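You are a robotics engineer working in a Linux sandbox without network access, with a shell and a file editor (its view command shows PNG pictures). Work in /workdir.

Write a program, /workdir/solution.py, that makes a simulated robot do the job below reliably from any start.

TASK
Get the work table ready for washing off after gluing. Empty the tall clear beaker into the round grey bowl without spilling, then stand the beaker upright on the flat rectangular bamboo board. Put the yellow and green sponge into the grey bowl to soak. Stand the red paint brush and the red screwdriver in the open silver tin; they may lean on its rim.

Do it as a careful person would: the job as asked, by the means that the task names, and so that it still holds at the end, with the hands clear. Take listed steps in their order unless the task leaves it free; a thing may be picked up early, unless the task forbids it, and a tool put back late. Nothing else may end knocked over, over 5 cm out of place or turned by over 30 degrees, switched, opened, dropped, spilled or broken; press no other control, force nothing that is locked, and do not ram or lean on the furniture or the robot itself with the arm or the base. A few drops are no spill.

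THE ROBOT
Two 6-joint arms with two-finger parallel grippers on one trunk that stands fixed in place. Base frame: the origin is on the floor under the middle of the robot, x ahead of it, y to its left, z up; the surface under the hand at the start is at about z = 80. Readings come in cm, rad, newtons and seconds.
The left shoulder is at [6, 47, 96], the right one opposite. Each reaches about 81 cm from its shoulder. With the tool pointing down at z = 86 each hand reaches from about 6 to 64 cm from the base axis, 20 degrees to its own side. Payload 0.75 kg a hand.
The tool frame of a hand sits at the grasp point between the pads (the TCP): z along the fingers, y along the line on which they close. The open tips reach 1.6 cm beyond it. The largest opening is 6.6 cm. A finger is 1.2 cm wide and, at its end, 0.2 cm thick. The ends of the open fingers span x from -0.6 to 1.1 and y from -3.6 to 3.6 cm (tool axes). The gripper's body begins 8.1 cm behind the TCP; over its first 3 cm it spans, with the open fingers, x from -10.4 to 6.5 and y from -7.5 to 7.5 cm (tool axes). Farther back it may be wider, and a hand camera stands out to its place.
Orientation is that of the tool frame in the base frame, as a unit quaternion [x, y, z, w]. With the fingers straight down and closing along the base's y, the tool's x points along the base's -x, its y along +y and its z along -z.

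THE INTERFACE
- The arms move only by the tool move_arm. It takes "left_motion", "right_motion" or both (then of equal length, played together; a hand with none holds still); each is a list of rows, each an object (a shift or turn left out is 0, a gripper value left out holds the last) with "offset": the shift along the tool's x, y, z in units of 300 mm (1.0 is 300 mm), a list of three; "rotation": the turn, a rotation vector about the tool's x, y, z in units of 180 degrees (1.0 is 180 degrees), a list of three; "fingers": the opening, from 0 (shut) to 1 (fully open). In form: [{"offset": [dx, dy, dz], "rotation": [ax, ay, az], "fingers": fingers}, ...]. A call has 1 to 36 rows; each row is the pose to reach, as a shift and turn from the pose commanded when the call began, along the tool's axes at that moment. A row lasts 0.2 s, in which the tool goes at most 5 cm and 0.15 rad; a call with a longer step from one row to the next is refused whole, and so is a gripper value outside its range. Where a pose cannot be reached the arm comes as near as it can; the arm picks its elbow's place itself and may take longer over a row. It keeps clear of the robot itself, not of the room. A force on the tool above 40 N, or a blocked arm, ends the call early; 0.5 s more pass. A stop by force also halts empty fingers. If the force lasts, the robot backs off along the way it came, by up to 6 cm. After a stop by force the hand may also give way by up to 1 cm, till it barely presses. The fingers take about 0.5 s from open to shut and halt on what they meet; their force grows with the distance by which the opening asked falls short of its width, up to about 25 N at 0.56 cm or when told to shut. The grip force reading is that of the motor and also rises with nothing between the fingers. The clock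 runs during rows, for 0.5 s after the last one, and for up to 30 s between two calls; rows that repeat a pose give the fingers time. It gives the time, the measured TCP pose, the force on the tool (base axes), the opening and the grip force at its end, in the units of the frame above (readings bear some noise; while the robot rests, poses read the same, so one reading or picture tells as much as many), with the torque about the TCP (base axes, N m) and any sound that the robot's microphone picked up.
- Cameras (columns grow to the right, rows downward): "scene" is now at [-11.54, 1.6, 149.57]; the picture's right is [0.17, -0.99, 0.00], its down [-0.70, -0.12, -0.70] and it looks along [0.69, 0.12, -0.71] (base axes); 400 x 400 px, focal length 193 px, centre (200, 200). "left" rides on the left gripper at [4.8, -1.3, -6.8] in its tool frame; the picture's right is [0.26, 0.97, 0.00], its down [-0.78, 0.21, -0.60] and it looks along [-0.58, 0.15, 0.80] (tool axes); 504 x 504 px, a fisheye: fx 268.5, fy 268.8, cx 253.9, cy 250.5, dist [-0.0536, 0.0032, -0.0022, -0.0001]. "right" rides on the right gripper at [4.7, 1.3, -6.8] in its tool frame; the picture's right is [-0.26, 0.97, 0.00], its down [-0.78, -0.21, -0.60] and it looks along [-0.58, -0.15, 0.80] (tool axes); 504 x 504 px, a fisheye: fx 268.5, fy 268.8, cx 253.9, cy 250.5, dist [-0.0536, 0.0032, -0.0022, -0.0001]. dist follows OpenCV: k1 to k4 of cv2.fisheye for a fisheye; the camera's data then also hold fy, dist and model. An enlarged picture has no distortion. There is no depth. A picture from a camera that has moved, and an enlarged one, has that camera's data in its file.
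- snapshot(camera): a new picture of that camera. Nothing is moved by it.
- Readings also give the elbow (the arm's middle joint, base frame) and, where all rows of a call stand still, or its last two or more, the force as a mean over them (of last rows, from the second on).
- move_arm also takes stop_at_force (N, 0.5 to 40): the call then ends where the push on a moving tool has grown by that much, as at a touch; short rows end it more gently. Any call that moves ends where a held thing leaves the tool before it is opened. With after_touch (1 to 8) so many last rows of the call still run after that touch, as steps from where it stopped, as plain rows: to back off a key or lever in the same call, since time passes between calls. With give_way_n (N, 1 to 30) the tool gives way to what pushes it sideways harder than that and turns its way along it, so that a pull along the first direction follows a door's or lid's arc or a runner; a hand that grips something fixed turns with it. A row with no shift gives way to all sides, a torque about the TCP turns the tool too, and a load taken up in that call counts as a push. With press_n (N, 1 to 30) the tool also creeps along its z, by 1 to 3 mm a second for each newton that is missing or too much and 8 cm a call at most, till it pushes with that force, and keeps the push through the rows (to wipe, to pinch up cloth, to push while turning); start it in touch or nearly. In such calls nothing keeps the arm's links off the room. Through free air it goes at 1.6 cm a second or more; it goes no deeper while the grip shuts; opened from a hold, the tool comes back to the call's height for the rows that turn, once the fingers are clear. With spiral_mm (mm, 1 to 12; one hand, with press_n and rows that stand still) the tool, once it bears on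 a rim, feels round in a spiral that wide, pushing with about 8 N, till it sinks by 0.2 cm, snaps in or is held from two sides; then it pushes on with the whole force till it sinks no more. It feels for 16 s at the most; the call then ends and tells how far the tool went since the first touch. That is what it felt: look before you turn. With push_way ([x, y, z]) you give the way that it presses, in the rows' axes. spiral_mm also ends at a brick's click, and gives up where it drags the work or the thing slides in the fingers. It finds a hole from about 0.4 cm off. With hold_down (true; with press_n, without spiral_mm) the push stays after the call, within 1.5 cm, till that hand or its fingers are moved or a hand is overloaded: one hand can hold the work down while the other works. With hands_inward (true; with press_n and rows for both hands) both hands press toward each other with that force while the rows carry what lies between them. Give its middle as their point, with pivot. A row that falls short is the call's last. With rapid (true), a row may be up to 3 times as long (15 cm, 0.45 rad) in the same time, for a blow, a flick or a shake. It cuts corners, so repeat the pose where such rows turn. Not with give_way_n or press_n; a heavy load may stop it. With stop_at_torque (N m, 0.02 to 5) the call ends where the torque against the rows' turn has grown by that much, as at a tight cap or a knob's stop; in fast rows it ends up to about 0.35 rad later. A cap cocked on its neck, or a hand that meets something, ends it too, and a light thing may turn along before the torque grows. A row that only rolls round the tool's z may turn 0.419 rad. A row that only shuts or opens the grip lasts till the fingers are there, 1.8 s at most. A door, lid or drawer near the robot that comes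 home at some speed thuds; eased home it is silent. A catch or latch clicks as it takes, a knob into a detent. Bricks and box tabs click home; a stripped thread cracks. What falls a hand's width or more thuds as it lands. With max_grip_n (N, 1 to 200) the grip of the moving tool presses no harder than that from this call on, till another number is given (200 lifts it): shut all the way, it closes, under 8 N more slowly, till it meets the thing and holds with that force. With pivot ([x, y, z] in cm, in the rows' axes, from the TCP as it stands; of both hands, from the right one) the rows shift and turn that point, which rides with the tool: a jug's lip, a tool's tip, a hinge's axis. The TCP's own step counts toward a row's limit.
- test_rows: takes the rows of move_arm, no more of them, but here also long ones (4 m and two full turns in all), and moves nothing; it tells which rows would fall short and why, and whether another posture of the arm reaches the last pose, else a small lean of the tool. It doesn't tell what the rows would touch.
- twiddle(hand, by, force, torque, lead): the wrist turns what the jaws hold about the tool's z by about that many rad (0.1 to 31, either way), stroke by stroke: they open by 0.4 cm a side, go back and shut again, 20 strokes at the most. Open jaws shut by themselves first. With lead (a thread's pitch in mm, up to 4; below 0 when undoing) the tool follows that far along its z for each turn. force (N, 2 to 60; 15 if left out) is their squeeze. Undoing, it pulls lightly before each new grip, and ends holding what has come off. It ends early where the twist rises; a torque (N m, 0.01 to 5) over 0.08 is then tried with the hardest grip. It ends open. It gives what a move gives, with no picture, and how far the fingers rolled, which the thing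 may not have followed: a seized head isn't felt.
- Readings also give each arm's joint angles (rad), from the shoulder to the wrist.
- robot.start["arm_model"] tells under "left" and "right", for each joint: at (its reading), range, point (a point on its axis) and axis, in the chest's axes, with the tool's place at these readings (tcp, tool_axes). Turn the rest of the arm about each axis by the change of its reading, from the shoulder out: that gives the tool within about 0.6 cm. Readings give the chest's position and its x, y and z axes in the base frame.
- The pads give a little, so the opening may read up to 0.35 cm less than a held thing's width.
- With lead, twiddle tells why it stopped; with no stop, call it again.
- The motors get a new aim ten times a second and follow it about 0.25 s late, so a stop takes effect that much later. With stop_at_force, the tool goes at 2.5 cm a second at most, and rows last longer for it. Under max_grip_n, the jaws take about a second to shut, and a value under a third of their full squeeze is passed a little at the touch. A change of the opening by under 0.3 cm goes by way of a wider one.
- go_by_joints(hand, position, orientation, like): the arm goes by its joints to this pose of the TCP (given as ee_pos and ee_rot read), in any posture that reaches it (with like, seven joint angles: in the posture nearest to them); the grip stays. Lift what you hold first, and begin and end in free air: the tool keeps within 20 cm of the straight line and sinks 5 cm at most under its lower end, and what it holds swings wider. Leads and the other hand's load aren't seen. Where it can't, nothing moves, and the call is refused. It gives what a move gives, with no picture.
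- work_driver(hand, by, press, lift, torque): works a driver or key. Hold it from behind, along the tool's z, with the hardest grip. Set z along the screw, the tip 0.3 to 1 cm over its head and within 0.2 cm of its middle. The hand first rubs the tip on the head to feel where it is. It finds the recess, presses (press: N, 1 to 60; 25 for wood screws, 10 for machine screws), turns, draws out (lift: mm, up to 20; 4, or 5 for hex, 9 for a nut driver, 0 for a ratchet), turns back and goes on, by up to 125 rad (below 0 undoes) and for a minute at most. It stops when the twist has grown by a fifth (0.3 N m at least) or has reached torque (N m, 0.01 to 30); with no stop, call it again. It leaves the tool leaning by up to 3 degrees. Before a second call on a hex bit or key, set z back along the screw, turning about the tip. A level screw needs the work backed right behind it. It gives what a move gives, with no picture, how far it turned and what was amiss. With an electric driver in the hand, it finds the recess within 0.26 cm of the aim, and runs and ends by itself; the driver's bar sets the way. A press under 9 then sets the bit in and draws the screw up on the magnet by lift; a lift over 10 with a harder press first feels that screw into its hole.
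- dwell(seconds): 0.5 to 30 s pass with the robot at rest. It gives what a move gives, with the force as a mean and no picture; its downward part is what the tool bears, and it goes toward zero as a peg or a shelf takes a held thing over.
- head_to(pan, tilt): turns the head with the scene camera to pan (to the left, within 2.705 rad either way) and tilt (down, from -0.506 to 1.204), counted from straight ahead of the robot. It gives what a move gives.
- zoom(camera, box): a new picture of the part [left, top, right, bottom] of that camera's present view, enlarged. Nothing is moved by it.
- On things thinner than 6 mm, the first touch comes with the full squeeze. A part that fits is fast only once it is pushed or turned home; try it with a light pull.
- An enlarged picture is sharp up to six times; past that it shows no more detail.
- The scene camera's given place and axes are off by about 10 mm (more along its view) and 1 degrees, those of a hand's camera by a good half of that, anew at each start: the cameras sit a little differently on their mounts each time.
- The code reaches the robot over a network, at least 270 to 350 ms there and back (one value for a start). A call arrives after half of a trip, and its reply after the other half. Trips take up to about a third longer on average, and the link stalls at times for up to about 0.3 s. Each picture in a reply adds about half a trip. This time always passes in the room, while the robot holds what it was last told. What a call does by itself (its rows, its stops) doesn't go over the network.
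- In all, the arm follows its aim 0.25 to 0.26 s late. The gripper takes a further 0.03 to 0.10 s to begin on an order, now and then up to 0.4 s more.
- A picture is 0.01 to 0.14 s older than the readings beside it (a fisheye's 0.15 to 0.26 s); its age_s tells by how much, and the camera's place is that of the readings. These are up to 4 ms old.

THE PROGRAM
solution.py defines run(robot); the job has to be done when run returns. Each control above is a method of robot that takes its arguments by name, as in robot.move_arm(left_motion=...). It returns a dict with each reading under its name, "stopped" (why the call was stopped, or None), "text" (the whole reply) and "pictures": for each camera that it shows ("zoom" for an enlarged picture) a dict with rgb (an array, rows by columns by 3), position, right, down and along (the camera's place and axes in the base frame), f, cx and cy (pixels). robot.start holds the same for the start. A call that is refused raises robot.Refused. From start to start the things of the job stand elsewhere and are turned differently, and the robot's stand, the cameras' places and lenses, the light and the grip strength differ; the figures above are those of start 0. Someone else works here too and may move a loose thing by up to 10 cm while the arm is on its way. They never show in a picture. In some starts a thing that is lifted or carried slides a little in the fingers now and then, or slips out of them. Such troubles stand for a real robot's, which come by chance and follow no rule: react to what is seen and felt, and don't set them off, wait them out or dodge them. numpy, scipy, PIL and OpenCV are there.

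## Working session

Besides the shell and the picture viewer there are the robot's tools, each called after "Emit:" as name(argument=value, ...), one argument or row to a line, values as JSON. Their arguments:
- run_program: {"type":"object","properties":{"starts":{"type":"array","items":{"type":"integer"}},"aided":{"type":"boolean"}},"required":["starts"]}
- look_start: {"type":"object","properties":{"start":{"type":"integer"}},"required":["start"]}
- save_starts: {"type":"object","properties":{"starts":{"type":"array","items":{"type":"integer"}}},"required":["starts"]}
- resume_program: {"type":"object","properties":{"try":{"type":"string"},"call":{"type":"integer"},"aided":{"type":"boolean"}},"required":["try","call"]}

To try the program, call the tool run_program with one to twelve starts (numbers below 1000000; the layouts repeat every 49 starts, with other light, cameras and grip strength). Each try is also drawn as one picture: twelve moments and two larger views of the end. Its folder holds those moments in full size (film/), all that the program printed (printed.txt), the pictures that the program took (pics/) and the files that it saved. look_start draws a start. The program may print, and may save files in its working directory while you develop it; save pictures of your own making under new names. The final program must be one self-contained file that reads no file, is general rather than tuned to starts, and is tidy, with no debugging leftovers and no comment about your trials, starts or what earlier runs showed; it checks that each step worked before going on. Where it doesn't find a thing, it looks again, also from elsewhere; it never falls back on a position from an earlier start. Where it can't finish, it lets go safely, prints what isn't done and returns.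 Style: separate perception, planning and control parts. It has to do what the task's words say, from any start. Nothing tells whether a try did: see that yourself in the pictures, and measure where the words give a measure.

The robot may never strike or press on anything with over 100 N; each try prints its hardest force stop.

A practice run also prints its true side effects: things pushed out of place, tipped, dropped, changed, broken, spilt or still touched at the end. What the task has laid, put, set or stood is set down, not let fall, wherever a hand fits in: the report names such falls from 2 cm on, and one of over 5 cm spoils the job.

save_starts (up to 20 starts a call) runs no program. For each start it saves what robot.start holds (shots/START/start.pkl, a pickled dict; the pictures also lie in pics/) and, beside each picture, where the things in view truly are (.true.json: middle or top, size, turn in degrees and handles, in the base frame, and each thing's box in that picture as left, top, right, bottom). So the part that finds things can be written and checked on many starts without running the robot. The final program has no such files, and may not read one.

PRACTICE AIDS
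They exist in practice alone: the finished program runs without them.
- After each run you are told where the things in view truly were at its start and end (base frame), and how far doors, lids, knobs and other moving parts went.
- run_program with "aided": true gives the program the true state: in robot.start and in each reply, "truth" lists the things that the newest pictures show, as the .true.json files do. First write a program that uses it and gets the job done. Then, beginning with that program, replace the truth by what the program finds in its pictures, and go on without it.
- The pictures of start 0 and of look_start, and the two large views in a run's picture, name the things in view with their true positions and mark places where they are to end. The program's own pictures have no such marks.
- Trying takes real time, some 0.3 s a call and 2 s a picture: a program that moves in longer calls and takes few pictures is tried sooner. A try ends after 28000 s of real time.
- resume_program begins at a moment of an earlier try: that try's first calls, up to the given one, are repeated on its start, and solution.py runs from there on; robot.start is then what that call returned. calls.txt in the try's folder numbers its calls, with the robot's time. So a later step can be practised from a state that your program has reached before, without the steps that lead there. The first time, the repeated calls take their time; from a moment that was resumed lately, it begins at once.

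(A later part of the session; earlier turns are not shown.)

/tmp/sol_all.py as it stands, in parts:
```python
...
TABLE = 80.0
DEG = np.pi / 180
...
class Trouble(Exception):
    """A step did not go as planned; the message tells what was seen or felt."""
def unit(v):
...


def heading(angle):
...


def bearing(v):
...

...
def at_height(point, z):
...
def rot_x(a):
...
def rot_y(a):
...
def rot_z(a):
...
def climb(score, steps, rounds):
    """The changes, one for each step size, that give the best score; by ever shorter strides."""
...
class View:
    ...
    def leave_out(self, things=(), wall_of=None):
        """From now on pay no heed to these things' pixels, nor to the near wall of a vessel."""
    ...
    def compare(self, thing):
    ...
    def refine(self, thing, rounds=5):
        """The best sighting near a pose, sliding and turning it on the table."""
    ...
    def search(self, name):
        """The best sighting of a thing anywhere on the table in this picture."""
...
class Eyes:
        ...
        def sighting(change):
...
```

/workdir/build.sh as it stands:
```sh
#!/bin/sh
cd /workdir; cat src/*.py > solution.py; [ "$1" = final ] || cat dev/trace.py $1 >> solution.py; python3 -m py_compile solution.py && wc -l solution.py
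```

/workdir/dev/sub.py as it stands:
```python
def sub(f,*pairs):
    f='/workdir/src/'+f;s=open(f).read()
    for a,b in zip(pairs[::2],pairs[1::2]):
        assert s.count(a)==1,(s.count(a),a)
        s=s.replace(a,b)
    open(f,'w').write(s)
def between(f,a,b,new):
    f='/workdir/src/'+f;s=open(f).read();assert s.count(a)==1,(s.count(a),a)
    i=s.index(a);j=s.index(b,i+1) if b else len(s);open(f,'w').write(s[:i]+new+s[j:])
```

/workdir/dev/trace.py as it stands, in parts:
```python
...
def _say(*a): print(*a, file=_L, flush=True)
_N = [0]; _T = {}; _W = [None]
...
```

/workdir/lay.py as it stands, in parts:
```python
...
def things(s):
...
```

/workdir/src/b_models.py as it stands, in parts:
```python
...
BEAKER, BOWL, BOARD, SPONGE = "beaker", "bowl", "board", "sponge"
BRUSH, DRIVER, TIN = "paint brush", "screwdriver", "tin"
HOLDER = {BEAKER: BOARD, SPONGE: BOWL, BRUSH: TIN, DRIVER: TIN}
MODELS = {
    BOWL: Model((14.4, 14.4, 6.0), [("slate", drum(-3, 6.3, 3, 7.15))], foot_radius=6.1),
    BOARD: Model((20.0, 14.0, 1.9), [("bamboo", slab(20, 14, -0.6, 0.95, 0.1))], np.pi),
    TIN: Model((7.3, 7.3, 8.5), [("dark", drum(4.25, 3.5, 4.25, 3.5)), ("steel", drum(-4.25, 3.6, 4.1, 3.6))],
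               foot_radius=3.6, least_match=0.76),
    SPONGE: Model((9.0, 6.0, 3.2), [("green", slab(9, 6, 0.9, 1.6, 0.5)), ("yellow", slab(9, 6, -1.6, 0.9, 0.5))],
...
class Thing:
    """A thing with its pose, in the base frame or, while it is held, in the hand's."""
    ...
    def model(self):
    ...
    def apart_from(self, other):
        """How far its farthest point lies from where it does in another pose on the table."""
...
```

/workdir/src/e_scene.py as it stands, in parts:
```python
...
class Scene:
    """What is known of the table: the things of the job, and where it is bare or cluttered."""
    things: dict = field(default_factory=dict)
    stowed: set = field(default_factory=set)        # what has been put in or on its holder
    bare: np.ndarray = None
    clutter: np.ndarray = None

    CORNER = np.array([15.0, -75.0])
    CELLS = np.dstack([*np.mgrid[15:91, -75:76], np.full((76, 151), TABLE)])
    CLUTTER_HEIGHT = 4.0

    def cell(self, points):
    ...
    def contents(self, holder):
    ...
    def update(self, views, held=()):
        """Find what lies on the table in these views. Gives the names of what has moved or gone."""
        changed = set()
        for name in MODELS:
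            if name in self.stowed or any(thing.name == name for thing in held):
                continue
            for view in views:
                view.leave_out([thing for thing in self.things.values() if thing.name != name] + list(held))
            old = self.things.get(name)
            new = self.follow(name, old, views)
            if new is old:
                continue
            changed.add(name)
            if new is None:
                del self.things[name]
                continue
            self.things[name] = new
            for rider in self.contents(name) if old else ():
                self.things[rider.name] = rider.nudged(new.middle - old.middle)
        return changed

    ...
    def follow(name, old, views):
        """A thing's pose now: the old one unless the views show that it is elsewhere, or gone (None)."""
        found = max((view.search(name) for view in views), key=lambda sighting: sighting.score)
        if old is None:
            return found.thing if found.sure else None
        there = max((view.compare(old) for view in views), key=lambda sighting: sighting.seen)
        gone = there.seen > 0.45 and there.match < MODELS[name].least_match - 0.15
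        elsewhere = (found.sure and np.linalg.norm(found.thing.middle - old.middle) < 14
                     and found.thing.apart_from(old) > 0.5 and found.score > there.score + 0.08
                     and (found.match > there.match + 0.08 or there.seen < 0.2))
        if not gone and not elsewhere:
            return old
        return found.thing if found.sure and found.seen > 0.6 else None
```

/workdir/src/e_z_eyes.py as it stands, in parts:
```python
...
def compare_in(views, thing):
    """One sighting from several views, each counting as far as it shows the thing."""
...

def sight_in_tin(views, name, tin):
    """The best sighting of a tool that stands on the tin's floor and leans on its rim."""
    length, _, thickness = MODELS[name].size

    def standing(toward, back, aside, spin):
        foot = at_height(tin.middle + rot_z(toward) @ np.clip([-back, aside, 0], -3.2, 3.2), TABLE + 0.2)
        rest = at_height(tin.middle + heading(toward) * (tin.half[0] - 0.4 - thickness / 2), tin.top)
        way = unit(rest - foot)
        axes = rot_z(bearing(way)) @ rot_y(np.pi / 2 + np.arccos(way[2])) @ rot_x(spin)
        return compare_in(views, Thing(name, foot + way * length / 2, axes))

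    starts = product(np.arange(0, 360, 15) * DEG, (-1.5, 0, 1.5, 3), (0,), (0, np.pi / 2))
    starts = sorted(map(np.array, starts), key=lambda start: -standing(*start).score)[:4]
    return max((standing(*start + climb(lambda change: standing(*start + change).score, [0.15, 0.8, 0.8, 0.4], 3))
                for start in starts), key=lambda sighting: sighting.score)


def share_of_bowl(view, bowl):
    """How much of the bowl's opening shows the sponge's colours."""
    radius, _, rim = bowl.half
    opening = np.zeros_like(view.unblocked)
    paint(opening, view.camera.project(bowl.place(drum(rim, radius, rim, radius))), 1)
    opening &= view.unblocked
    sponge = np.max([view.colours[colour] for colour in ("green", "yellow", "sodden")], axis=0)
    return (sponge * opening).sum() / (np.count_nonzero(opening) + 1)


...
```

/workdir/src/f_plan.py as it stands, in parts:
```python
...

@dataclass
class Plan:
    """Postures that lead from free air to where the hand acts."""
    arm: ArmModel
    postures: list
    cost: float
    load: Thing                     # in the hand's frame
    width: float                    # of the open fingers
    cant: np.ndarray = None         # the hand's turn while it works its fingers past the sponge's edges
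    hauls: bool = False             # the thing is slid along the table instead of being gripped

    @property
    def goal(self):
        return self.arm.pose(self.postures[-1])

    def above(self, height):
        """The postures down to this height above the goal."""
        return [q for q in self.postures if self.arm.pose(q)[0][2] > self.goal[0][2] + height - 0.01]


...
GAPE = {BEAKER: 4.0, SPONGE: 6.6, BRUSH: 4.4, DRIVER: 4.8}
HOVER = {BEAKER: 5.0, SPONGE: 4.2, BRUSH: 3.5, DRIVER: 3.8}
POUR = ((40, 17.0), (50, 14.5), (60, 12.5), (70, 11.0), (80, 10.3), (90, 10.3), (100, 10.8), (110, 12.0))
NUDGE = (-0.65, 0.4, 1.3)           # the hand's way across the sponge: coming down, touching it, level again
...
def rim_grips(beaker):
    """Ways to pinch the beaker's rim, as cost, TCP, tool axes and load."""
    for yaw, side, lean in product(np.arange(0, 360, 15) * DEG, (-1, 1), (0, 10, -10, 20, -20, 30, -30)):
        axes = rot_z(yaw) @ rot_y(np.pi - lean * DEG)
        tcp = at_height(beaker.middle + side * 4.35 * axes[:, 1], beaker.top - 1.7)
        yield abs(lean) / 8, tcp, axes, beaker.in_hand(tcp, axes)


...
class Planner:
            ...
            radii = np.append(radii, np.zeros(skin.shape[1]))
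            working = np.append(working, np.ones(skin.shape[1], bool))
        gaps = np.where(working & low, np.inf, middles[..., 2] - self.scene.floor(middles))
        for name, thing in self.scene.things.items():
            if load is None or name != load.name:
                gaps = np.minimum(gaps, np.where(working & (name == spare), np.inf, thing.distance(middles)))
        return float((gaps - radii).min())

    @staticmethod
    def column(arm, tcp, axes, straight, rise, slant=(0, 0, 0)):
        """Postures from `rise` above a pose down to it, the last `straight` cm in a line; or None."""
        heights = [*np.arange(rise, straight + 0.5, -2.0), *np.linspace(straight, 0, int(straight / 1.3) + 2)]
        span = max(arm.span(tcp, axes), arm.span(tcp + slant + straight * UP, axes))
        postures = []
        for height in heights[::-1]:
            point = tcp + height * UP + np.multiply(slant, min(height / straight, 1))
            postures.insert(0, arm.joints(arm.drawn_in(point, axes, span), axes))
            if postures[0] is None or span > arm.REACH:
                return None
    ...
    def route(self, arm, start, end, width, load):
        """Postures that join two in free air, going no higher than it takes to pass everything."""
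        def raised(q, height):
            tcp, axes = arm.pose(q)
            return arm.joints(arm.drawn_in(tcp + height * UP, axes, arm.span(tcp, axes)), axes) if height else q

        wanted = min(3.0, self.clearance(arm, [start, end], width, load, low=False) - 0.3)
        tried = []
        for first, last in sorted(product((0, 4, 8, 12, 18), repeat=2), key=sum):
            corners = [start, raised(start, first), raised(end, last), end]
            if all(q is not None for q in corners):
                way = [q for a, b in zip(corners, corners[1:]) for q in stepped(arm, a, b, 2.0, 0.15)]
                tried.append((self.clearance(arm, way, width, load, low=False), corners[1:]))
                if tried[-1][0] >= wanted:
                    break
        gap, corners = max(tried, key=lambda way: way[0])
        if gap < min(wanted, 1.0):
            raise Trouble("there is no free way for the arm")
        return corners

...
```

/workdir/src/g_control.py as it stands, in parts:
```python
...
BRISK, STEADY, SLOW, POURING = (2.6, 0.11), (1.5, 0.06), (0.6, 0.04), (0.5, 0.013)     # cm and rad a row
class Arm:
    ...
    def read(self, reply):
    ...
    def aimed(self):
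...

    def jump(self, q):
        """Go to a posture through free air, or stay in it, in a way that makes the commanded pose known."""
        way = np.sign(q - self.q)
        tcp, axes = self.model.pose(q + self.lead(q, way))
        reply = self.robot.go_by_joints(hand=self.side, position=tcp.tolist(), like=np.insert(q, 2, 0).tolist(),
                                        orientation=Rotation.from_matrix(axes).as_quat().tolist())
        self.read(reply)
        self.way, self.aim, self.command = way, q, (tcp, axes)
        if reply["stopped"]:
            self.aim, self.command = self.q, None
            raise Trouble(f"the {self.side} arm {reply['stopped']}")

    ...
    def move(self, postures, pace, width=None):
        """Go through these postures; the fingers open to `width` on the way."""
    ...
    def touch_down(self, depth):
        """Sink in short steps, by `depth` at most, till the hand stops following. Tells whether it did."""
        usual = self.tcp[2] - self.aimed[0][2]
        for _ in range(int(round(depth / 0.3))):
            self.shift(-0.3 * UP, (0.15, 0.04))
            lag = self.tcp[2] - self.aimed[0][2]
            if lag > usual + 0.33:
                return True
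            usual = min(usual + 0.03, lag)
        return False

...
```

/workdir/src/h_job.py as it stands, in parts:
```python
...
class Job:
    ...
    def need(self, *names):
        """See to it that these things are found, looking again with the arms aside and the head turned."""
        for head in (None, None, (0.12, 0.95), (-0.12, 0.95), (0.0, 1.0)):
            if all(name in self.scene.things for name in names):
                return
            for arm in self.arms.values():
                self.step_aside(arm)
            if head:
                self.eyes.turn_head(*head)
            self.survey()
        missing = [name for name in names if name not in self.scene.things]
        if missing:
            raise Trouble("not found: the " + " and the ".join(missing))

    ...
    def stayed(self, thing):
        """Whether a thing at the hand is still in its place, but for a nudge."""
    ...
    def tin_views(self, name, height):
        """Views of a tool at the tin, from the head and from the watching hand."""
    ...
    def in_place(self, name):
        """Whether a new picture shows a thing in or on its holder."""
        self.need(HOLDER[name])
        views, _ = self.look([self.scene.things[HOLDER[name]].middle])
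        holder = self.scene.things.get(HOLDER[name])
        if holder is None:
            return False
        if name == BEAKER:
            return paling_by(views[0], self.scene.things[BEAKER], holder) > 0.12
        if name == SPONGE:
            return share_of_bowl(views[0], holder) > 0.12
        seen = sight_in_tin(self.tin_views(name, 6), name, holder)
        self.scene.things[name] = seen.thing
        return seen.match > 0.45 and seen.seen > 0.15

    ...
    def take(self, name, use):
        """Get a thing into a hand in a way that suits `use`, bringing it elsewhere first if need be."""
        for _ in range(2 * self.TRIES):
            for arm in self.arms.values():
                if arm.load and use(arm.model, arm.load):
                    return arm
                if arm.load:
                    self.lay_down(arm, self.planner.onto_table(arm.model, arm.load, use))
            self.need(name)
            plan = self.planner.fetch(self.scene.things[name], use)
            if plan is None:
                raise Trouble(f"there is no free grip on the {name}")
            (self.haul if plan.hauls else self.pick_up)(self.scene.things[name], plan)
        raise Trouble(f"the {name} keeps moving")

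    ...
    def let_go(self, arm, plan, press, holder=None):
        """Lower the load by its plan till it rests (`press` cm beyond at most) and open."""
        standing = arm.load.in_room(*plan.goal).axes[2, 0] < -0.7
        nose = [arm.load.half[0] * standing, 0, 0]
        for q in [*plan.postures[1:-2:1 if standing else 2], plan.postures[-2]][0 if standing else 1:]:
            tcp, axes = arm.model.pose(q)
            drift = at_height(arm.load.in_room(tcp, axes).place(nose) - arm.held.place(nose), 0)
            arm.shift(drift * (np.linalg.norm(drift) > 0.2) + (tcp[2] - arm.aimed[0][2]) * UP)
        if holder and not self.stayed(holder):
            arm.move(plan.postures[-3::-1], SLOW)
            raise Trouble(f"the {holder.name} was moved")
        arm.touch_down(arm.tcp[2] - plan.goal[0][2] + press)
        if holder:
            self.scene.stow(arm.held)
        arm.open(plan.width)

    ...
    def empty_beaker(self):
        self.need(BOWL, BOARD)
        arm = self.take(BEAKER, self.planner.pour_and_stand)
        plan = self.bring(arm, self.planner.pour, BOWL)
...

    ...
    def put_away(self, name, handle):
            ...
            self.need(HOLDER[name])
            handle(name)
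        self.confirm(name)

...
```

View /workdir/pics/a.png

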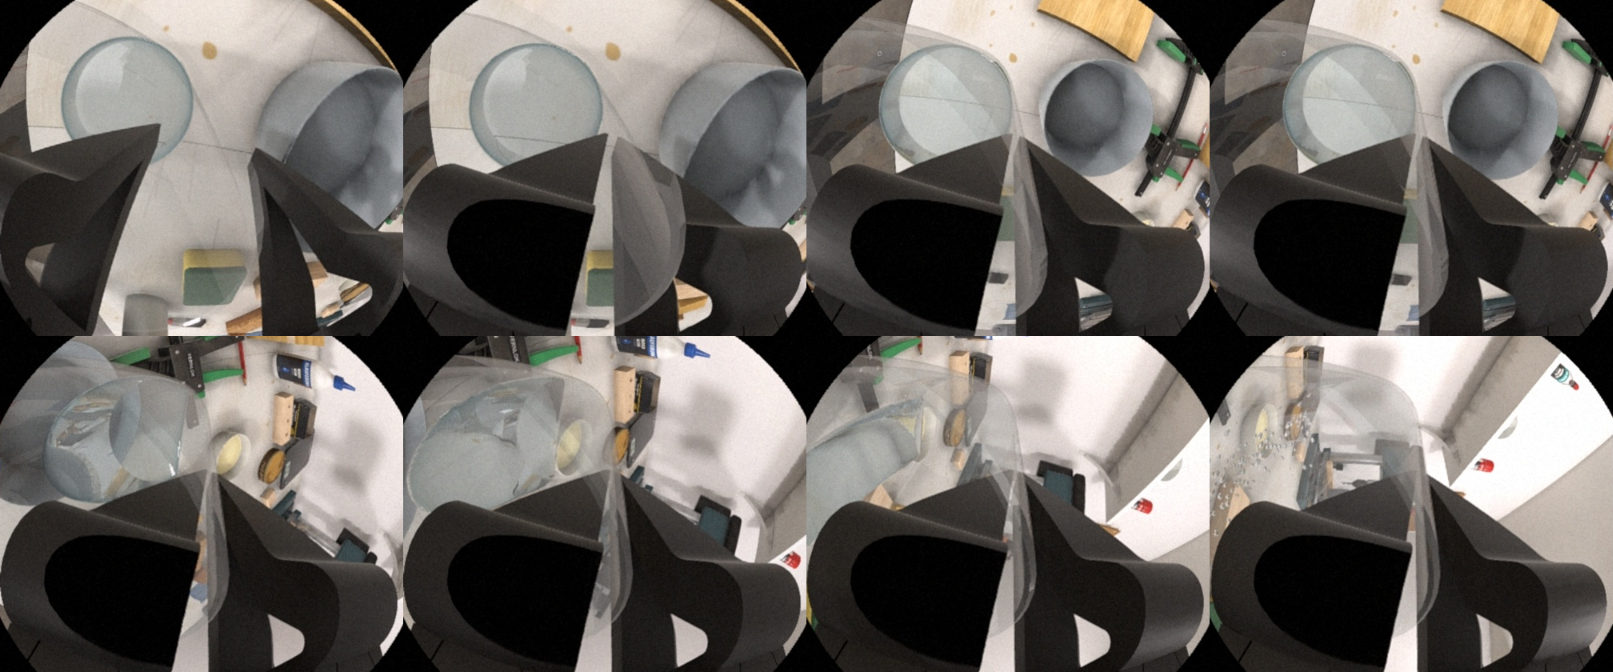

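```bash
cd /workdir/dev && python3 - <<'EOF'
from sub import *
sub('f_plan.py','side * 4.35 * axes[:, 1], beaker.top - 1.7)','side * 4.2 * axes[:, 1], beaker.top - 2.5)',
'HOVER = {BEAKER: 5.0,','HOVER = {BEAKER: 5.8,','POUR = ((40, 17.0), (50, 14.5), (60, 12.5),','POUR = ((40, 18.5), (50, 15.5), (60, 13.0),',
'wanted = min(3.0, self','wanted = min(4.0 if load else 3.0, self')
sub('e_scene.py','''@dataclass
class Scene:''','''class Things(dict):
    def __missing__(self, name):
        raise Trouble(f"the {name} is out of sight")


@dataclass
class Scene:''','''    things: dict = field(default_factory=dict)
''','''    things: Things = field(default_factory=Things)
    missed: dict = field(default_factory=dict)      # where things were when they were lost from sight
''','''            new = self.follow(name, old, views)
''','''            new = self.follow(old, views) if old else self.find(name, views)
''','''                del self.things[name]
''','''                self.missed[name] = self.things.pop(name)
''','''            for rider in self.contents(name) if old else ():
''','''            old = old or self.missed.pop(name, new)
            for rider in self.contents(name):
''','''    @staticmethod
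    def follow(name, old, views):
''','''    def find(self, name, views):
        """The pose of a thing that the views show clearly, or well enough where it was missed; else None."""
        found = max((view.search(name) for view in views), key=lambda sighting: sighting.score)
        back = (name in self.missed and found.seen > 0.6 and found.match > MODELS[name].least_match - 0.15
                and found.thing.apart_from(self.missed[name]) < 2)
        return found.thing if found.sure or back else None

    @staticmethod
    def follow(old, views):
''','''        found = max((view.search(name) for view in views), key=lambda sighting: sighting.score)
        if old is None:
            return found.thing if found.sure else None
''','''        found = max((view.search(old.name) for view in views), key=lambda sighting: sighting.score)
''','there.match < MODELS[name].least_match','there.match < old.model.least_match')
sub('g_control.py','''    def jump(self, q):
''','''    @property
    def lag(self):
        """How far the hand is above where it is meant to be."""
        return self.tcp[2] - self.aimed[0][2]

    def jump(self, q):
''','''        usual = self.tcp[2] - self.aimed[0][2]
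''','''        usual = min(self.lag, 0.5)
''','''            lag = self.tcp[2] - self.aimed[0][2]
            if lag > usual + 0.33:
                return True
            usual = min(usual + 0.03, lag)
''','''            if self.lag > usual + 0.33:
                return True
            usual = min(usual + 0.03, self.lag)
''')
sub('h_job.py','''            self.need(name)
            plan = self.planner.fetch''','''            self.need(name, HOLDER[name], *[BOWL] * (not self.poured))
            plan = self.planner.fetch''','''        self.need(BOWL, BOARD)
''','','''            self.need(HOLDER[name])
            handle(name)
''','''            handle(name)
''','''        if holder and not self.stayed(holder):
            arm.move(plan.postures[-3::-1], SLOW)
            raise Trouble(f"the {holder.name} was moved")
''','''            if arm.lag > 1.0:
                break
        short = arm.tcp[2] - plan.goal[0][2]
        if short > 4.2 or (holder and not self.stayed(holder)):
            arm.move(plan.above(min(short + 0.5, 10))[::-1], SLOW)
            raise Trouble(f"the {arm.load.name} met something" if short > 4.2 else f"the {holder.name} was moved")
''','''        arm.touch_down(arm.tcp[2] - plan.goal[0][2] + press)
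''','''        arm.touch_down(short + press)
''','''        for arm in self.arms.values():
            if arm.empty and np.abs''','''        readings = self.robot.dwell(seconds=0.5)
        for arm in self.arms.values():
            arm.read(readings)
            if arm.empty and np.abs''')
EOF
cd ..; cat >> dev/trace.py <<'EOF'
_f = Scene.follow
def _follow(old, views):
    t = max((v.compare(old) for v in views), key=lambda s: s.seen)
    if t.seen > 0.45 and t.match < old.model.least_match - 0.08: _say("weak", old.name, "v%02d" % (_N[0] + 1), "%.2f %.2f" % (t.match, t.seen))
    return _f(old, views)
Scene.follow = staticmethod(_follow)
EOF
grep -h "shift<let_go" runs/02[13]_*/trace.txt | sed 's/.*err \[ *//; s/\].*//' | awk '{print $3}' | sort -n | awk '{a[NR]=$1} END {print NR, a[1], a[int(NR/2)], a[NR-10], a[NR-3], a[NR-2], a[NR-1], a[NR]}'; python3 mont.py 6 265 runs/023_start198/v{33,34,44,45,47,48}_tin.jpg runs/023_start211/v{28,29,39,40,42,43}_tin.jpg runs/023_start244/v{29,30,40,41,43,44}_tin.jpg
```

```text
169 -0.55 -0.17 0.01 0.16 0.21 0.27 0.3
```

View /workdir/pics/a.png

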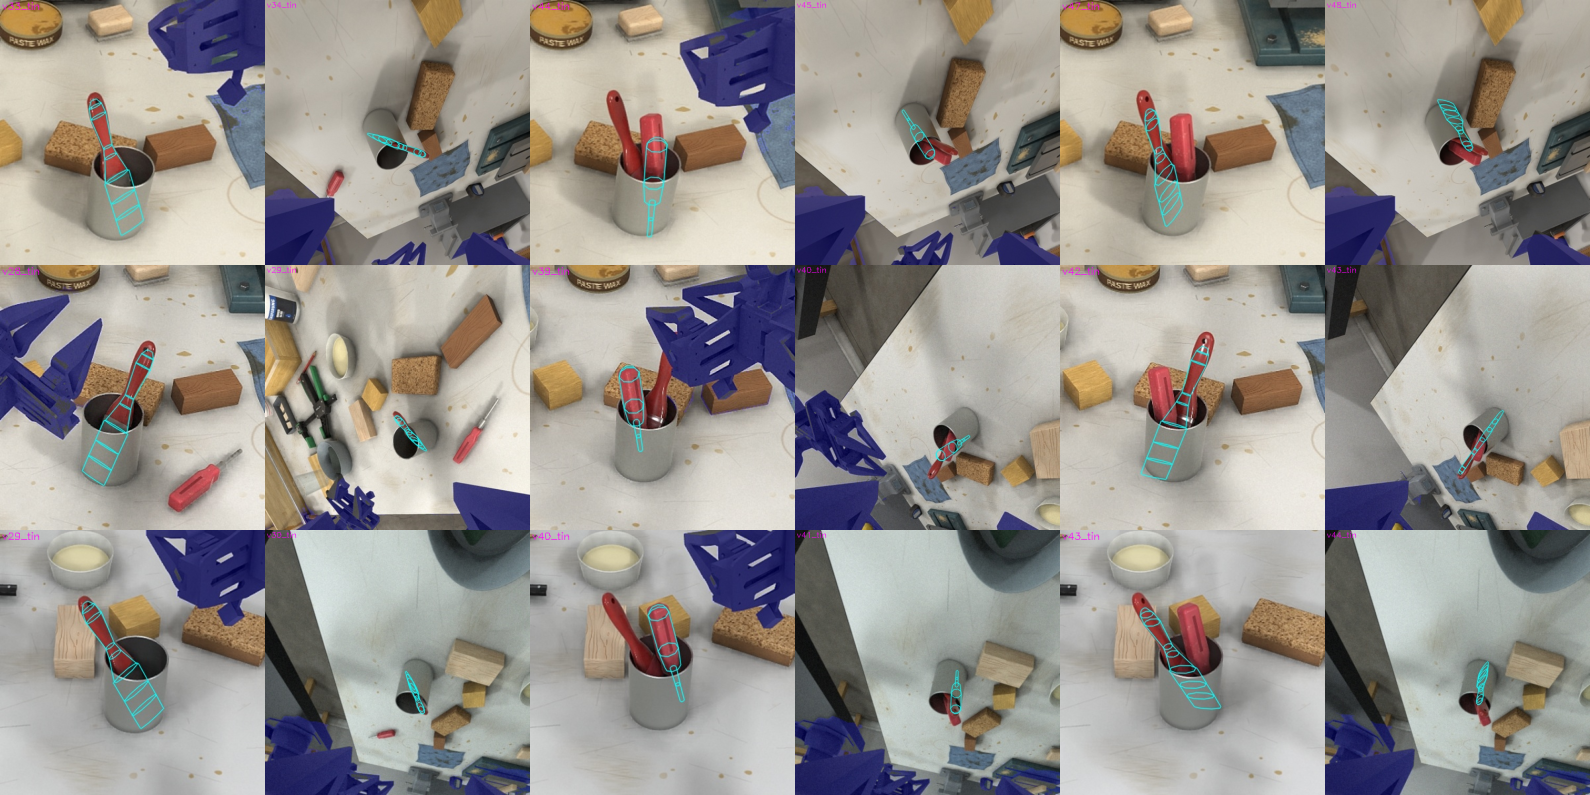

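```bash
cd /workdir/dev && python3 - <<'EOF'
from sub import *
between('e_z_eyes.py','def sight_in_tin(','def share_of_bowl(','''def sight_in_tin(views, name, tin):
    """The best sighting of a tool that stands on the tin's floor and leans out through its opening."""
    def standing(toward, back, aside, out, spin):
        foot = at_height(tin.middle + rot_z(toward) @ np.clip([-back, aside, 0], -3.2, 3.2), TABLE + 0.5)
        way = unit(at_height(tin.middle + heading(toward) * np.clip(out, 0, 3), tin.top) - foot)
        axes = rot_z(bearing(way)) @ rot_y(np.pi / 2 + np.arccos(way[2])) @ rot_x(spin)
        return compare_in(views, Thing(name, foot + way * MODELS[name].size[0] / 2, axes))

    def refined(start):
        return standing(*start + climb(lambda change: standing(*start + change).score, [0.15, 0.8, 0.8, 0.5, 0.4], 3))

    starts = map(np.array, product(np.arange(0, 360, 15) * DEG, (-1, 1, 3), (0,), (1.2, 2.5), (0, np.pi / 2)))
    starts = sorted(starts, key=lambda start: -standing(*start).score)[:4]
    return max(map(refined, starts), key=lambda sighting: sighting.score)


''')
sub('h_job.py','''        seen = sight_in_tin(self.tin_views(name, 6), name, holder)
''','''        views[0].leave_out(self.scene.contents(TIN))
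        tin = views[0].refine(holder, 3)
        if tin.seen > 0.5 and tin.thing.apart_from(holder) < 2:
            self.scene.things[TIN] = tin.thing
        seen = sight_in_tin(self.tin_views(name, 6), name, self.scene.things[TIN])
''','''            if arm.lag > 1.0:
''','''            if arm.lag > 0.9:
''','''        if short > 4.2 or (holder and not self.stayed(holder)):
''','''        blocked = short > (4.5 if arm.load.name == BEAKER else 3.0)
        if blocked or (holder and not self.stayed(holder)):
''','if short > 4.2 else','if blocked else')
EOF
cd ..; ./build.sh; cat > tr2.sh <<'EOF'
#!/bin/sh
# only the unusual, plus match figures
for d in "$@"; do echo "== $d $(tail -1 $d/printed.txt | cut -c1-40) | $(grep '^tin\|^held\|^share\|^paling\|^near' $d/trace.txt | sed 's/^\(.\).*match 0\([0-9.]*\) seen 0*\([0-9.]*\).*/\1\2\/\3/; s/share_of_bowl 0/b/; s/paling_by 0/p/' | tr '\n' ' ') $(tail -1 $d/trace.txt | cut -c1-9)"
grep -v '^   held\|^look .* v[0-9]* $\|get_ready\|^tin\|^held\|^share\|^paling\|^near\|^PICK\|^touch\|^cpu\|^HAUL\|survey<haul' $d/trace.txt | awk '!/^  m / || /STOP/' | sed 's/  */ /g; s/look look<//' | cut -c1-190 | head -12; done
EOF
chmod +x tr2.sh
```

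```text
1789 solution.py
```

Emit:
run_program(
  starts=[281,248,249,250,251,252,253,254,255,258],
)

```text
start 281: the program ran to its end; ended at 315 s after 169 calls; force stops 0; side effects: none; picture: runs/028_start281/film.png
truly, at the start (base frame, cm): tall plastic beaker middle [35.6, 26.5, 86.0], turned -145.0 degrees; grey water bowl middle [55.0, 30.0, 83.0], turned -90.0 degrees; bamboo panel middle [37.4, 47.7, 80.9], turned 89.0 degrees; sponge middle [47.0, 9.2, 81.6]; paint brush middle [34.1, -0.5, 80.6], turned -85.0 degrees; brush tin middle [49.1, -7.8, 84.2], turned 116.0 degrees; red screwdriver middle [35.4, -16.4, 81.1], turned -143.0 degrees
truly, at the end (base frame, cm): tall plastic beaker middle [37.6, 47.5, 87.9], turned -112.0 degrees; grey water bowl middle [55.0, 30.0, 83.0], turned -90.0 degrees; bamboo panel middle [37.4, 47.7, 80.9], turned 89.0 degrees; sponge middle [55.0, 29.2, 82.0]; paint brush middle [52.0, -9.7, 87.7], turned 149.0 degrees; brush tin middle [50.1, -8.4, 84.2], turned 127.0 degrees; red screwdriver middle [49.7, -7.4, 86.5], turned -149.0 degrees
truly, parts that move: long trigger clamp trigger turns from 0 (shut) to 22 (open) degrees: -0 at the start, -0 to -0 on the way, -0 at the end; green trigger clamp jaw slides from 0 (shut) to 150 (open) mm: 120 at the start, 120 to 120 on the way, 120 at the end; green trigger clamp trigger turns from 0 (shut) to 22 (open) degrees: -0 at the start, -0 to -0 on the way, -0 at the end; green trigger clamp release button slides from 0 (shut) to 5 (open) mm: -0 at the start, -0 to -0 on the way, -0 at the end; front parallel clamp handle turns from -2880 (shut) to 2880 (open) degrees: 0 at the start, 0 to 0 on the way, 0 at the end; front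 parallel clamp release button slides from 0 (shut) to 5 (open) mm: -0 at the start, -0 to -0 on the way, -0 at the end; long trigger clamp jaw slides from 0 (shut) to 610 (open) mm: 444.8 at the start, 444.8 to 444.8 on the way, 444.8 at the end; front parallel clamp jaw slides from 0 (shut) to 600 (open) mm: 444.9 at the start, 444.9 to 444.9 on the way, 444.9 at the end
The job is done.

start 248: the program ran to its end; ended at 304 s after 163 calls; force stops 0; side effects: none; picture: runs/028_start248/film.png
truly, at the start (base frame, cm): tall plastic beaker middle [42.7, 27.4, 86.0], turned -136.0 degrees; grey water bowl middle [60.0, 30.0, 83.0], turned -90.0 degrees; bamboo panel middle [48.0, 45.0, 80.9], turned 0.0 degrees; sponge middle [47.9, 9.8, 81.6]; paint brush middle [42.5, -6.8, 80.6], turned 17.0 degrees; brush tin middle [56.3, -7.5, 84.2], turned -2.0 degrees; red screwdriver middle [44.6, -27.8, 81.1], turned -89.0 degrees
truly, at the end (base frame, cm): tall plastic beaker middle [48.1, 45.1, 87.9], turned -121.0 degrees; grey water bowl middle [60.0, 30.0, 83.0], turned -90.0 degrees; bamboo panel middle [48.0, 45.0, 80.9], turned 0.0 degrees; sponge middle [60.1, 29.2, 82.0]; paint brush middle [58.8, -5.8, 88.0], turned -147.0 degrees; brush tin middle [56.7, -7.2, 84.2], turned -2.0 degrees; red screwdriver middle [56.4, -6.8, 86.5], turned -136.0 degrees
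truly, parts that move: green trigger clamp jaw slides from 0 (shut) to 150 (open) mm: 120 at the start, 120 to 120 on the way, 120 at the end; green trigger clamp trigger turns from 0 (shut) to 22 (open) degrees: -0 at the start, -0 to -0 on the way, -0 at the end; green trigger clamp release button slides from 0 (shut) to 5 (open) mm: -0 at the start, -0 to -0 on the way, -0 at the end; front parallel clamp handle turns from -2880 (shut) to 2880 (open) degrees: 0 at the start, 0 to 0 on the way, 0 at the end; front parallel clamp release button slides from 0 (shut) to 5 (open) mm: -0 at the start, -0 to -0 on the way, -0 at the end
The job is done.

start 249: the program ran to its end; ended at 386 s after 201 calls; force stops 1, the hardest at 40 N; side effects: none; picture: runs/028_start249/film.png
truly, at the start (base frame, cm): tall plastic beaker middle [39.8, 25.2, 86.0], turned -71.0 degrees; grey water bowl middle [60.0, 25.0, 83.0], turned -90.0 degrees; bamboo panel middle [47.8, 43.3, 80.9], turned 163.0 degrees; sponge middle [55.6, 5.1, 81.6]; paint brush middle [45.0, -9.9, 80.6], turned 77.0 degrees; brush tin middle [56.8, -6.2, 84.2], turned 130.0 degrees; red screwdriver middle [56.6, -23.5, 81.1], turned -59.0 degrees
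truly, at the end (base frame, cm): tall plastic beaker middle [47.8, 43.5, 87.9], turned -51.0 degrees; grey water bowl middle [60.0, 25.0, 83.0], turned -90.0 degrees; bamboo panel middle [47.8, 43.3, 80.9], turned 163.0 degrees; sponge middle [59.3, 24.0, 82.0]; paint brush middle [56.0, -10.5, 87.9], turned -143.0 degrees; brush tin middle [54.1, -12.0, 84.2], turned 131.0 degrees; red screwdriver middle [54.1, -12.1, 86.6], turned -145.0 degrees; front parallel clamp handle middle [36.3, 67.7, 84.4], turned to 0.0 degrees (shut -2880.0, open 2880.0)
truly, parts that move: long trigger clamp release button slides from 0 (shut) to 5 (open) mm: -0 at the start, -0 to -0 on the way, -0 at the end; long trigger clamp trigger turns from 0 (shut) to 22 (open) degrees: -0 at the start, -0 to -0 on the way, -0 at the end; long trigger clamp jaw slides from 0 (shut) to 610 (open) mm: 444.8 at the start, 444.8 to 444.8 on the way, 444.8 at the end; front parallel clamp handle turns from -2880 (shut) to 2880 (open) degrees: 0 at the start, 0 to 0 on the way, 0 at the end; green trigger clamp jaw slides from 0 (shut) to 150 (open) mm: 120 at the start, 120 to 120 on the way, 120 at the end; green trigger clamp trigger turns from 0 (shut) to 22 (open) degrees: -0 at the start, -0 to -0 on the way, -0 at the end; green trigger clamp release button slides from 0 (shut) to 5 (open) mm: -0 at the start, -0 to -0 on the way, -0 at the end; front parallel clamp release button slides from 0 (shut) to 5 (open) mm: -0 at the start, -0 to -0 on the way, -0 at the end
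Trouble: the right arm stopped in row 1 (right hand): the force on the tool passed its limit at 40 N (the readings are from after the stop); the commanded pose is now the measured one.
The job is done.

start 250: the program ran to its end; ended at 307 s after 167 calls; force stops 0; side effects: none; picture: runs/028_start250/film.png
truly, at the start (base frame, cm): tall plastic beaker middle [36.6, 18.1, 86.0], turned 112.0 degrees; grey water bowl middle [55.0, 25.0, 83.0], turned -90.0 degrees; bamboo panel middle [39.7, 43.5, 80.9], turned -10.0 degrees; sponge middle [41.7, 6.1, 81.6]; paint brush middle [34.7, -18.9, 80.6], turned -79.0 degrees; brush tin middle [51.6, -10.5, 84.2], turned 14.0 degrees; red screwdriver middle [46.7, -27.0, 81.1], turned -139.0 degrees; maple glue block middle [62.0, 5.0, 81.6], turned 0.0 degrees
truly, at the end (base frame, cm): tall plastic beaker middle [39.5, 43.8, 87.9], turned 131.0 degrees; grey water bowl middle [55.0, 25.1, 83.0], turned -90.0 degrees; bamboo panel middle [39.7, 43.5, 80.9], turned -10.0 degrees; sponge middle [55.7, 26.1, 82.0]; paint brush middle [54.1, -8.7, 87.8], turned -143.0 degrees; brush tin middle [52.2, -10.0, 84.2], turned 14.0 degrees; red screwdriver middle [51.9, -10.2, 86.6], turned -138.0 degrees; front parallel clamp handle middle [31.3, 67.7, 84.4], turned to 0.0 degrees (shut -2880.0, open 2880.0)
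truly, parts that move: front parallel clamp handle turns from -2880 (shut) to 2880 (open) degrees: 0 at the start, 0 to 0 on the way, 0 at the end; green trigger clamp jaw slides from 0 (shut) to 150 (open) mm: 120 at the start, 120 to 120 on the way, 120 at the end; green trigger clamp trigger turns from 0 (shut) to 22 (open) degrees: -0 at the start, -0 to -0 on the way, -0 at the end; green trigger clamp release button slides from 0 (shut) to 5 (open) mm: -0 at the start, -0 to -0 on the way, -0 at the end; front parallel clamp release button slides from 0 (shut) to 5 (open) mm: -0 at the start, -0 to -0 on the way, -0 at the end; front parallel clamp jaw slides from 0 (shut) to 600 (open) mm: 444.9 at the start, 444.9 to 444.9 on the way, 444.9 at the end
The job is done.

start 251: the program ran to its end; ended at 323 s after 166 calls; force stops 0; side effects: none; picture: runs/028_start251/film.png
truly, at the start (base frame, cm): tall plastic beaker middle [38.3, 21.5, 86.0], turned 151.0 degrees; grey water bowl middle [55.0, 25.0, 83.0], turned -90.0 degrees; bamboo panel middle [43.0, 40.0, 80.9], turned 0.0 degrees; sponge middle [45.3, 7.0, 81.6]; paint brush middle [38.9, -11.7, 80.6], turned 42.0 degrees; brush tin middle [53.2, -4.5, 84.2], turned 83.0 degrees; grey sander stand middle [71.8, 176.6, 37.5], turned -90.0 degrees; red screwdriver middle [48.4, -25.1, 81.1], turned 32.0 degrees; maple glue block middle [62.0, 5.0, 81.6], turned 0.0 degrees
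truly, at the end (base frame, cm): tall plastic beaker middle [42.6, 39.7, 87.9], turned -176.0 degrees; grey water bowl middle [55.0, 25.0, 83.0], turned -90.0 degrees; bamboo panel middle [43.0, 40.0, 80.9], turned 0.0 degrees; sponge middle [54.9, 24.1, 82.0]; paint brush middle [55.5, -2.1, 88.0], turned -133.0 degrees; brush tin middle [53.9, -4.0, 84.2], turned 85.0 degrees; red screwdriver middle [54.5, -4.7, 86.5], turned -150.0 degrees; front parallel clamp handle middle [31.3, 67.7, 84.4], turned to 0.0 degrees (shut -2880.0, open 2880.0)
truly, parts that move: long trigger clamp jaw slides from 0 (shut) to 610 (open) mm: 444.8 at the start, 444.8 to 444.8 on the way, 444.8 at the end; front parallel clamp handle turns from -2880 (shut) to 2880 (open) degrees: 0 at the start, 0 to 0 on the way, 0 at the end; green trigger clamp jaw slides from 0 (shut) to 150 (open) mm: 120 at the start, 120 to 120 on the way, 120 at the end; green trigger clamp trigger turns from 0 (shut) to 22 (open) degrees: -0 at the start, -0 to -0 on the way, -0 at the end; green trigger clamp release button slides from 0 (shut) to 5 (open) mm: -0 at the start, -0 to -0 on the way, -0 at the end; front parallel clamp release button slides from 0 (shut) to 5 (open) mm: -0 at the start, -0 to -0 on the way, -0 at the end
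The job is done.

start 252: the program ran to its end; ended at 388 s after 202 calls; force stops 1, the hardest at 40 N; side effects: none; picture: runs/028_start252/film.png
truly, at the start (base frame, cm): tall plastic beaker middle [35.9, 23.9, 86.0], turned -21.0 degrees; grey water bowl middle [55.0, 25.0, 83.0], turned -90.0 degrees; bamboo panel middle [40.8, 44.8, 80.9], turned -160.0 degrees; sponge middle [45.7, 3.9, 81.6]; paint brush middle [37.4, -9.6, 80.6], turned -160.0 degrees; brush tin middle [53.3, -12.2, 84.2], turned -100.0 degrees; red screwdriver middle [46.1, -29.3, 81.1], turned -52.0 degrees
truly, at the end (base frame, cm): tall plastic beaker middle [41.1, 45.1, 87.9], turned 7.0 degrees; grey water bowl middle [55.0, 25.0, 83.0], turned -90.0 degrees; bamboo panel middle [40.8, 44.8, 80.9], turned -160.0 degrees; sponge middle [55.2, 24.5, 82.0]; paint brush middle [55.5, -10.7, 87.9], turned -146.0 degrees; brush tin middle [53.5, -12.1, 84.2], turned -99.0 degrees; red screwdriver middle [53.2, -11.8, 86.5], turned -142.0 degrees; front parallel clamp handle middle [31.3, 67.7, 84.4], turned to 0.0 degrees (shut -2880.0, open 2880.0)
truly, parts that move: front parallel clamp handle turns from -2880 (shut) to 2880 (open) degrees: 0 at the start, 0 to 0 on the way, 0 at the end; green trigger clamp jaw slides from 0 (shut) to 150 (open) mm: 120 at the start, 120 to 120 on the way, 120 at the end; green trigger clamp trigger turns from 0 (shut) to 22 (open) degrees: -0 at the start, -0 to -0 on the way, -0 at the end; green trigger clamp release button slides from 0 (shut) to 5 (open) mm: -0 at the start, -0 to -0 on the way, -0 at the end; front parallel clamp release button slides from 0 (shut) to 5 (open) mm: -0 at the start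, -0 to -0 on the way, -0 at the end; front parallel clamp jaw slides from 0 (shut) to 600 (open) mm: 444.9 at the start, 444.9 to 444.9 on the way, 444.9 at the end
Trouble: the right arm stopped in row 1 (right hand): the force on the tool passed its limit at 40 N (the readings are from after the stop); the commanded pose is now the measured one.
The job is done.

start 253: the program ran to its end; ended at 325 s after 175 calls; force stops 0; side effects: none; picture: runs/028_start253/film.png
truly, at the start (base frame, cm): tall plastic beaker middle [42.8, 23.8, 86.0], turned 8.0 degrees; grey water bowl middle [60.0, 30.0, 83.0], turned -90.0 degrees; bamboo panel middle [48.6, 49.7, 80.9], turned -14.0 degrees; sponge middle [43.9, 9.2, 81.6]; paint brush middle [45.1, -7.9, 80.6], turned -125.0 degrees; brush tin middle [57.6, -3.2, 84.2], turned -162.0 degrees; red screwdriver middle [53.6, -22.0, 81.1], turned -27.0 degrees
truly, at the end (base frame, cm): tall plastic beaker middle [48.6, 50.1, 87.9], turned 31.0 degrees; grey water bowl middle [60.0, 30.0, 83.0], turned -90.0 degrees; bamboo panel middle [48.6, 49.7, 80.9], turned -14.0 degrees; sponge middle [59.6, 29.1, 82.0]; paint brush middle [59.8, -1.8, 87.6], turned -148.0 degrees; brush tin middle [57.9, -3.0, 84.2], turned -162.0 degrees; red screwdriver middle [57.3, -3.0, 86.7], turned -137.0 degrees
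truly, parts that move: long trigger clamp trigger turns from 0 (shut) to 22 (open) degrees: -0 at the start, -0 to -0 on the way, -0 at the end; green trigger clamp jaw slides from 0 (shut) to 150 (open) mm: 120 at the start, 120 to 120 on the way, 120 at the end; green trigger clamp trigger turns from 0 (shut) to 22 (open) degrees: -0 at the start, -0 to -0 on the way, -0 at the end; green trigger clamp release button slides from 0 (shut) to 5 (open) mm: -0 at the start, -0 to -0 on the way, -0 at the end; front parallel clamp handle turns from -2880 (shut) to 2880 (open) degrees: 0 at the start, 0 to 0 on the way, 0 at the end; front parallel clamp release button slides from 0 (shut) to 5 (open) mm: -0 at the start, -0 to -0 on the way, -0 at the end
The job is done.

start 254: the program ran to its end; ended at 352 s after 175 calls; force stops 0; side effects: none; picture: runs/028_start254/film.png
truly, at the start (base frame, cm): tall plastic beaker middle [37.5, 9.1, 86.0], turned 120.0 degrees; grey water bowl middle [55.0, 20.0, 83.0], turned -90.0 degrees; bamboo panel middle [36.4, 36.9, 80.9], turned 92.0 degrees; sponge middle [50.0, 5.7, 81.6]; paint brush middle [39.2, -17.7, 80.6], turned -122.0 degrees; brush tin middle [51.0, -17.6, 84.2], turned -166.0 degrees; grey sander stand middle [71.8, 171.6, 37.5], turned -90.0 degrees; red screwdriver middle [47.6, -33.9, 81.1], turned 19.0 degrees; short walnut brace middle [65.0, -32.0, 81.5], turned -74.0 degrees
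truly, at the end (base frame, cm): tall plastic beaker middle [36.9, 36.7, 87.9], turned 92.0 degrees; grey water bowl middle [55.0, 20.0, 83.0], turned -90.0 degrees; bamboo panel middle [36.4, 36.9, 80.9], turned 92.0 degrees; sponge middle [55.0, 19.7, 82.0]; paint brush middle [53.7, -16.1, 87.9], turned -150.0 degrees; brush tin middle [51.6, -17.3, 84.2], turned -165.0 degrees; grey sander stand middle [71.8, 171.6, 37.5], turned -90.0 degrees; red screwdriver middle [51.5, -17.4, 86.6], turned -147.0 degrees; long trigger clamp release button middle [26.4, 66.6, 108.1], slid to -0.0 (shut 0.0, open 0.5); long trigger clamp jaw middle [26.4, 72.8, 107.8], slid to 44.48 (shut 0.0, open 61.0); front parallel clamp handle middle [31.4, 62.7, 84.4], turned to 0.0 degrees (shut -2880.0, open 2880.0); side parallel clamp jaw middle [22.0, 72.3, 88.6], slid to 62.63 (shut 0.0, open 66.0)
truly, parts that move: long trigger clamp trigger turns from 0 (shut) to 22 (open) degrees: -0 at the start, -0 to -0 on the way, -0 at the end; long trigger clamp jaw slides from 0 (shut) to 610 (open) mm: 444.8 at the start, 444.8 to 444.8 on the way, 444.8 at the end; front parallel clamp handle turns from -2880 (shut) to 2880 (open) degrees: 0 at the start, 0 to 0 on the way, 0 at the end; front parallel clamp release button slides from 0 (shut) to 5 (open) mm: -0 at the start, -0 to -0 on the way, -0 at the end; side parallel clamp release button slides from 0 (shut) to 5 (open) mm: -0 at the start, -0 to -0 on the way, -0 at the end; side parallel clamp jaw slides from 0 (shut) to 660 (open) mm: 626.3 at the start, 626.3 to 626.3 on the way, 626.3 at the end; long trigger clamp release button slides from 0 (shut) to 5 (open) mm: -0 at the start, -0 to -0 on the way, -0 at the end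; green trigger clamp jaw slides from 0 (shut) to 150 (open) mm: 120 at the start, 120 to 120 on the way, 120 at the end
The job is done.

start 255: the program ran to its end; ended at 387 s after 217 calls; force stops 1, the hardest at 40 N; side effects: none; picture: runs/028_start255/film.png
truly, at the start (base frame, cm): tall plastic beaker middle [34.8, 15.6, 86.0], turned 34.0 degrees; grey water bowl middle [55.0, 20.0, 83.0], turned -90.0 degrees; bamboo panel middle [39.1, 38.2, 80.9], turned -4.0 degrees; sponge middle [41.5, 3.7, 81.6]; paint brush middle [35.9, -22.8, 80.6], turned -112.0 degrees; brush tin middle [50.5, -11.7, 84.2], turned -43.0 degrees; red screwdriver middle [49.0, -25.4, 81.1], turned -55.0 degrees; short walnut brace middle [65.0, -32.0, 81.5], turned -74.0 degrees; blue shop rag middle [70.1, -49.3, 80.1], its own corners [[58.3, -40.7, 80.1], [60.9, -60.0, 80.1], [80.4, -57.5, 80.2], [77.9, -38.3, 80.2]], 100% lying open; maple glue block middle [62.0, 0.0, 81.6], turned 0.0 degrees
truly, at the end (base frame, cm): tall plastic beaker middle [39.9, 38.9, 87.9], turned 54.0 degrees; grey water bowl middle [54.6, 19.4, 83.0], turned -88.0 degrees; bamboo panel middle [39.1, 38.2, 80.9], turned -4.0 degrees; sponge middle [55.3, 19.0, 82.0]; paint brush middle [52.8, -10.8, 87.7], turned -156.0 degrees; brush tin middle [50.6, -11.6, 84.2], turned -43.0 degrees; red screwdriver middle [49.8, -10.7, 86.5], turned -124.0 degrees; front parallel clamp handle middle [31.3, 62.7, 84.4], turned to 0.0 degrees (shut -2880.0, open 2880.0); side parallel clamp jaw middle [22.0, 72.4, 88.6], slid to 62.63 (shut 0.0, open 66.0)
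truly, parts that move: front parallel clamp handle turns from -2880 (shut) to 2880 (open) degrees: 0 at the start, 0 to 0 on the way, 0 at the end; front parallel clamp release button slides from 0 (shut) to 5 (open) mm: -0 at the start, -0 to -0 on the way, -0 at the end; side parallel clamp jaw slides from 0 (shut) to 660 (open) mm: 626.3 at the start, 626.3 to 626.3 on the way, 626.3 at the end; green trigger clamp jaw slides from 0 (shut) to 150 (open) mm: 120 at the start, 120 to 120 on the way, 120 at the end; green trigger clamp trigger turns from 0 (shut) to 22 (open) degrees: -0 at the start, -0 to -0 on the way, -0 at the end; green trigger clamp release button slides from 0 (shut) to 5 (open) mm: -0 at the start, -0 to -0 on the way, -0 at the end; front parallel clamp jaw slides from 0 (shut) to 600 (open) mm: 444.8 at the start, 444.8 to 444.8 on the way, 444.8 at the end
Trouble: the paint brush is no longer between the fingers.
Trouble: the right arm stopped in row 1 (right hand): the force on the tool passed its limit at 40 N (the readings are from after the stop); the commanded pose is now the measured one.
The job is done.

start 258: the program ran to its end; ended at 325 s after 168 calls; force stops 0; side effects: none; picture: runs/028_start258/film.png
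truly, at the start (base frame, cm): tall plastic beaker middle [41.3, 20.2, 86.0], turned 127.0 degrees; grey water bowl middle [60.0, 25.0, 83.0], turned -90.0 degrees; bamboo panel middle [54.2, 42.9, 80.9], turned -7.0 degrees; sponge middle [52.5, 3.1, 81.6]; paint brush middle [43.0, 2.1, 80.6], turned -91.0 degrees; brush tin middle [54.4, -14.4, 84.2], turned -155.0 degrees; red screwdriver middle [45.2, -29.4, 81.1], turned -177.0 degrees
truly, at the end (base frame, cm): tall plastic beaker middle [53.5, 43.1, 87.9], turned -177.0 degrees; grey water bowl middle [60.0, 25.0, 83.0], turned -90.0 degrees; bamboo panel middle [54.2, 42.9, 80.9], turned -7.0 degrees; sponge middle [59.8, 25.7, 82.0]; paint brush middle [54.6, -12.0, 87.6], turned -80.0 degrees; brush tin middle [55.0, -14.2, 84.2], turned -164.0 degrees; grey sander stand middle [76.7, 176.6, 37.5], turned -90.0 degrees; red screwdriver middle [55.9, -15.0, 86.6], turned -137.0 degrees
truly, parts that move: long trigger clamp jaw slides from 0 (shut) to 610 (open) mm: 444.8 at the start, 444.8 to 444.8 on the way, 444.8 at the end; green trigger clamp jaw slides from 0 (shut) to 150 (open) mm: 120 at the start, 120 to 120 on the way, 120 at the end; green trigger clamp trigger turns from 0 (shut) to 22 (open) degrees: -0 at the start, -0 to -0 on the way, -0 at the end; green trigger clamp release button slides from 0 (shut) to 5 (open) mm: -0 at the start, -0 to -0 on the way, -0 at the end; front parallel clamp handle turns from -2880 (shut) to 2880 (open) degrees: 0 at the start, 0 to 0 on the way, 0 at the end; front parallel clamp release button slides from 0 (shut) to 5 (open) mm: -0 at the start, -0 to -0 on the way, -0 at the end
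The job is done.
```

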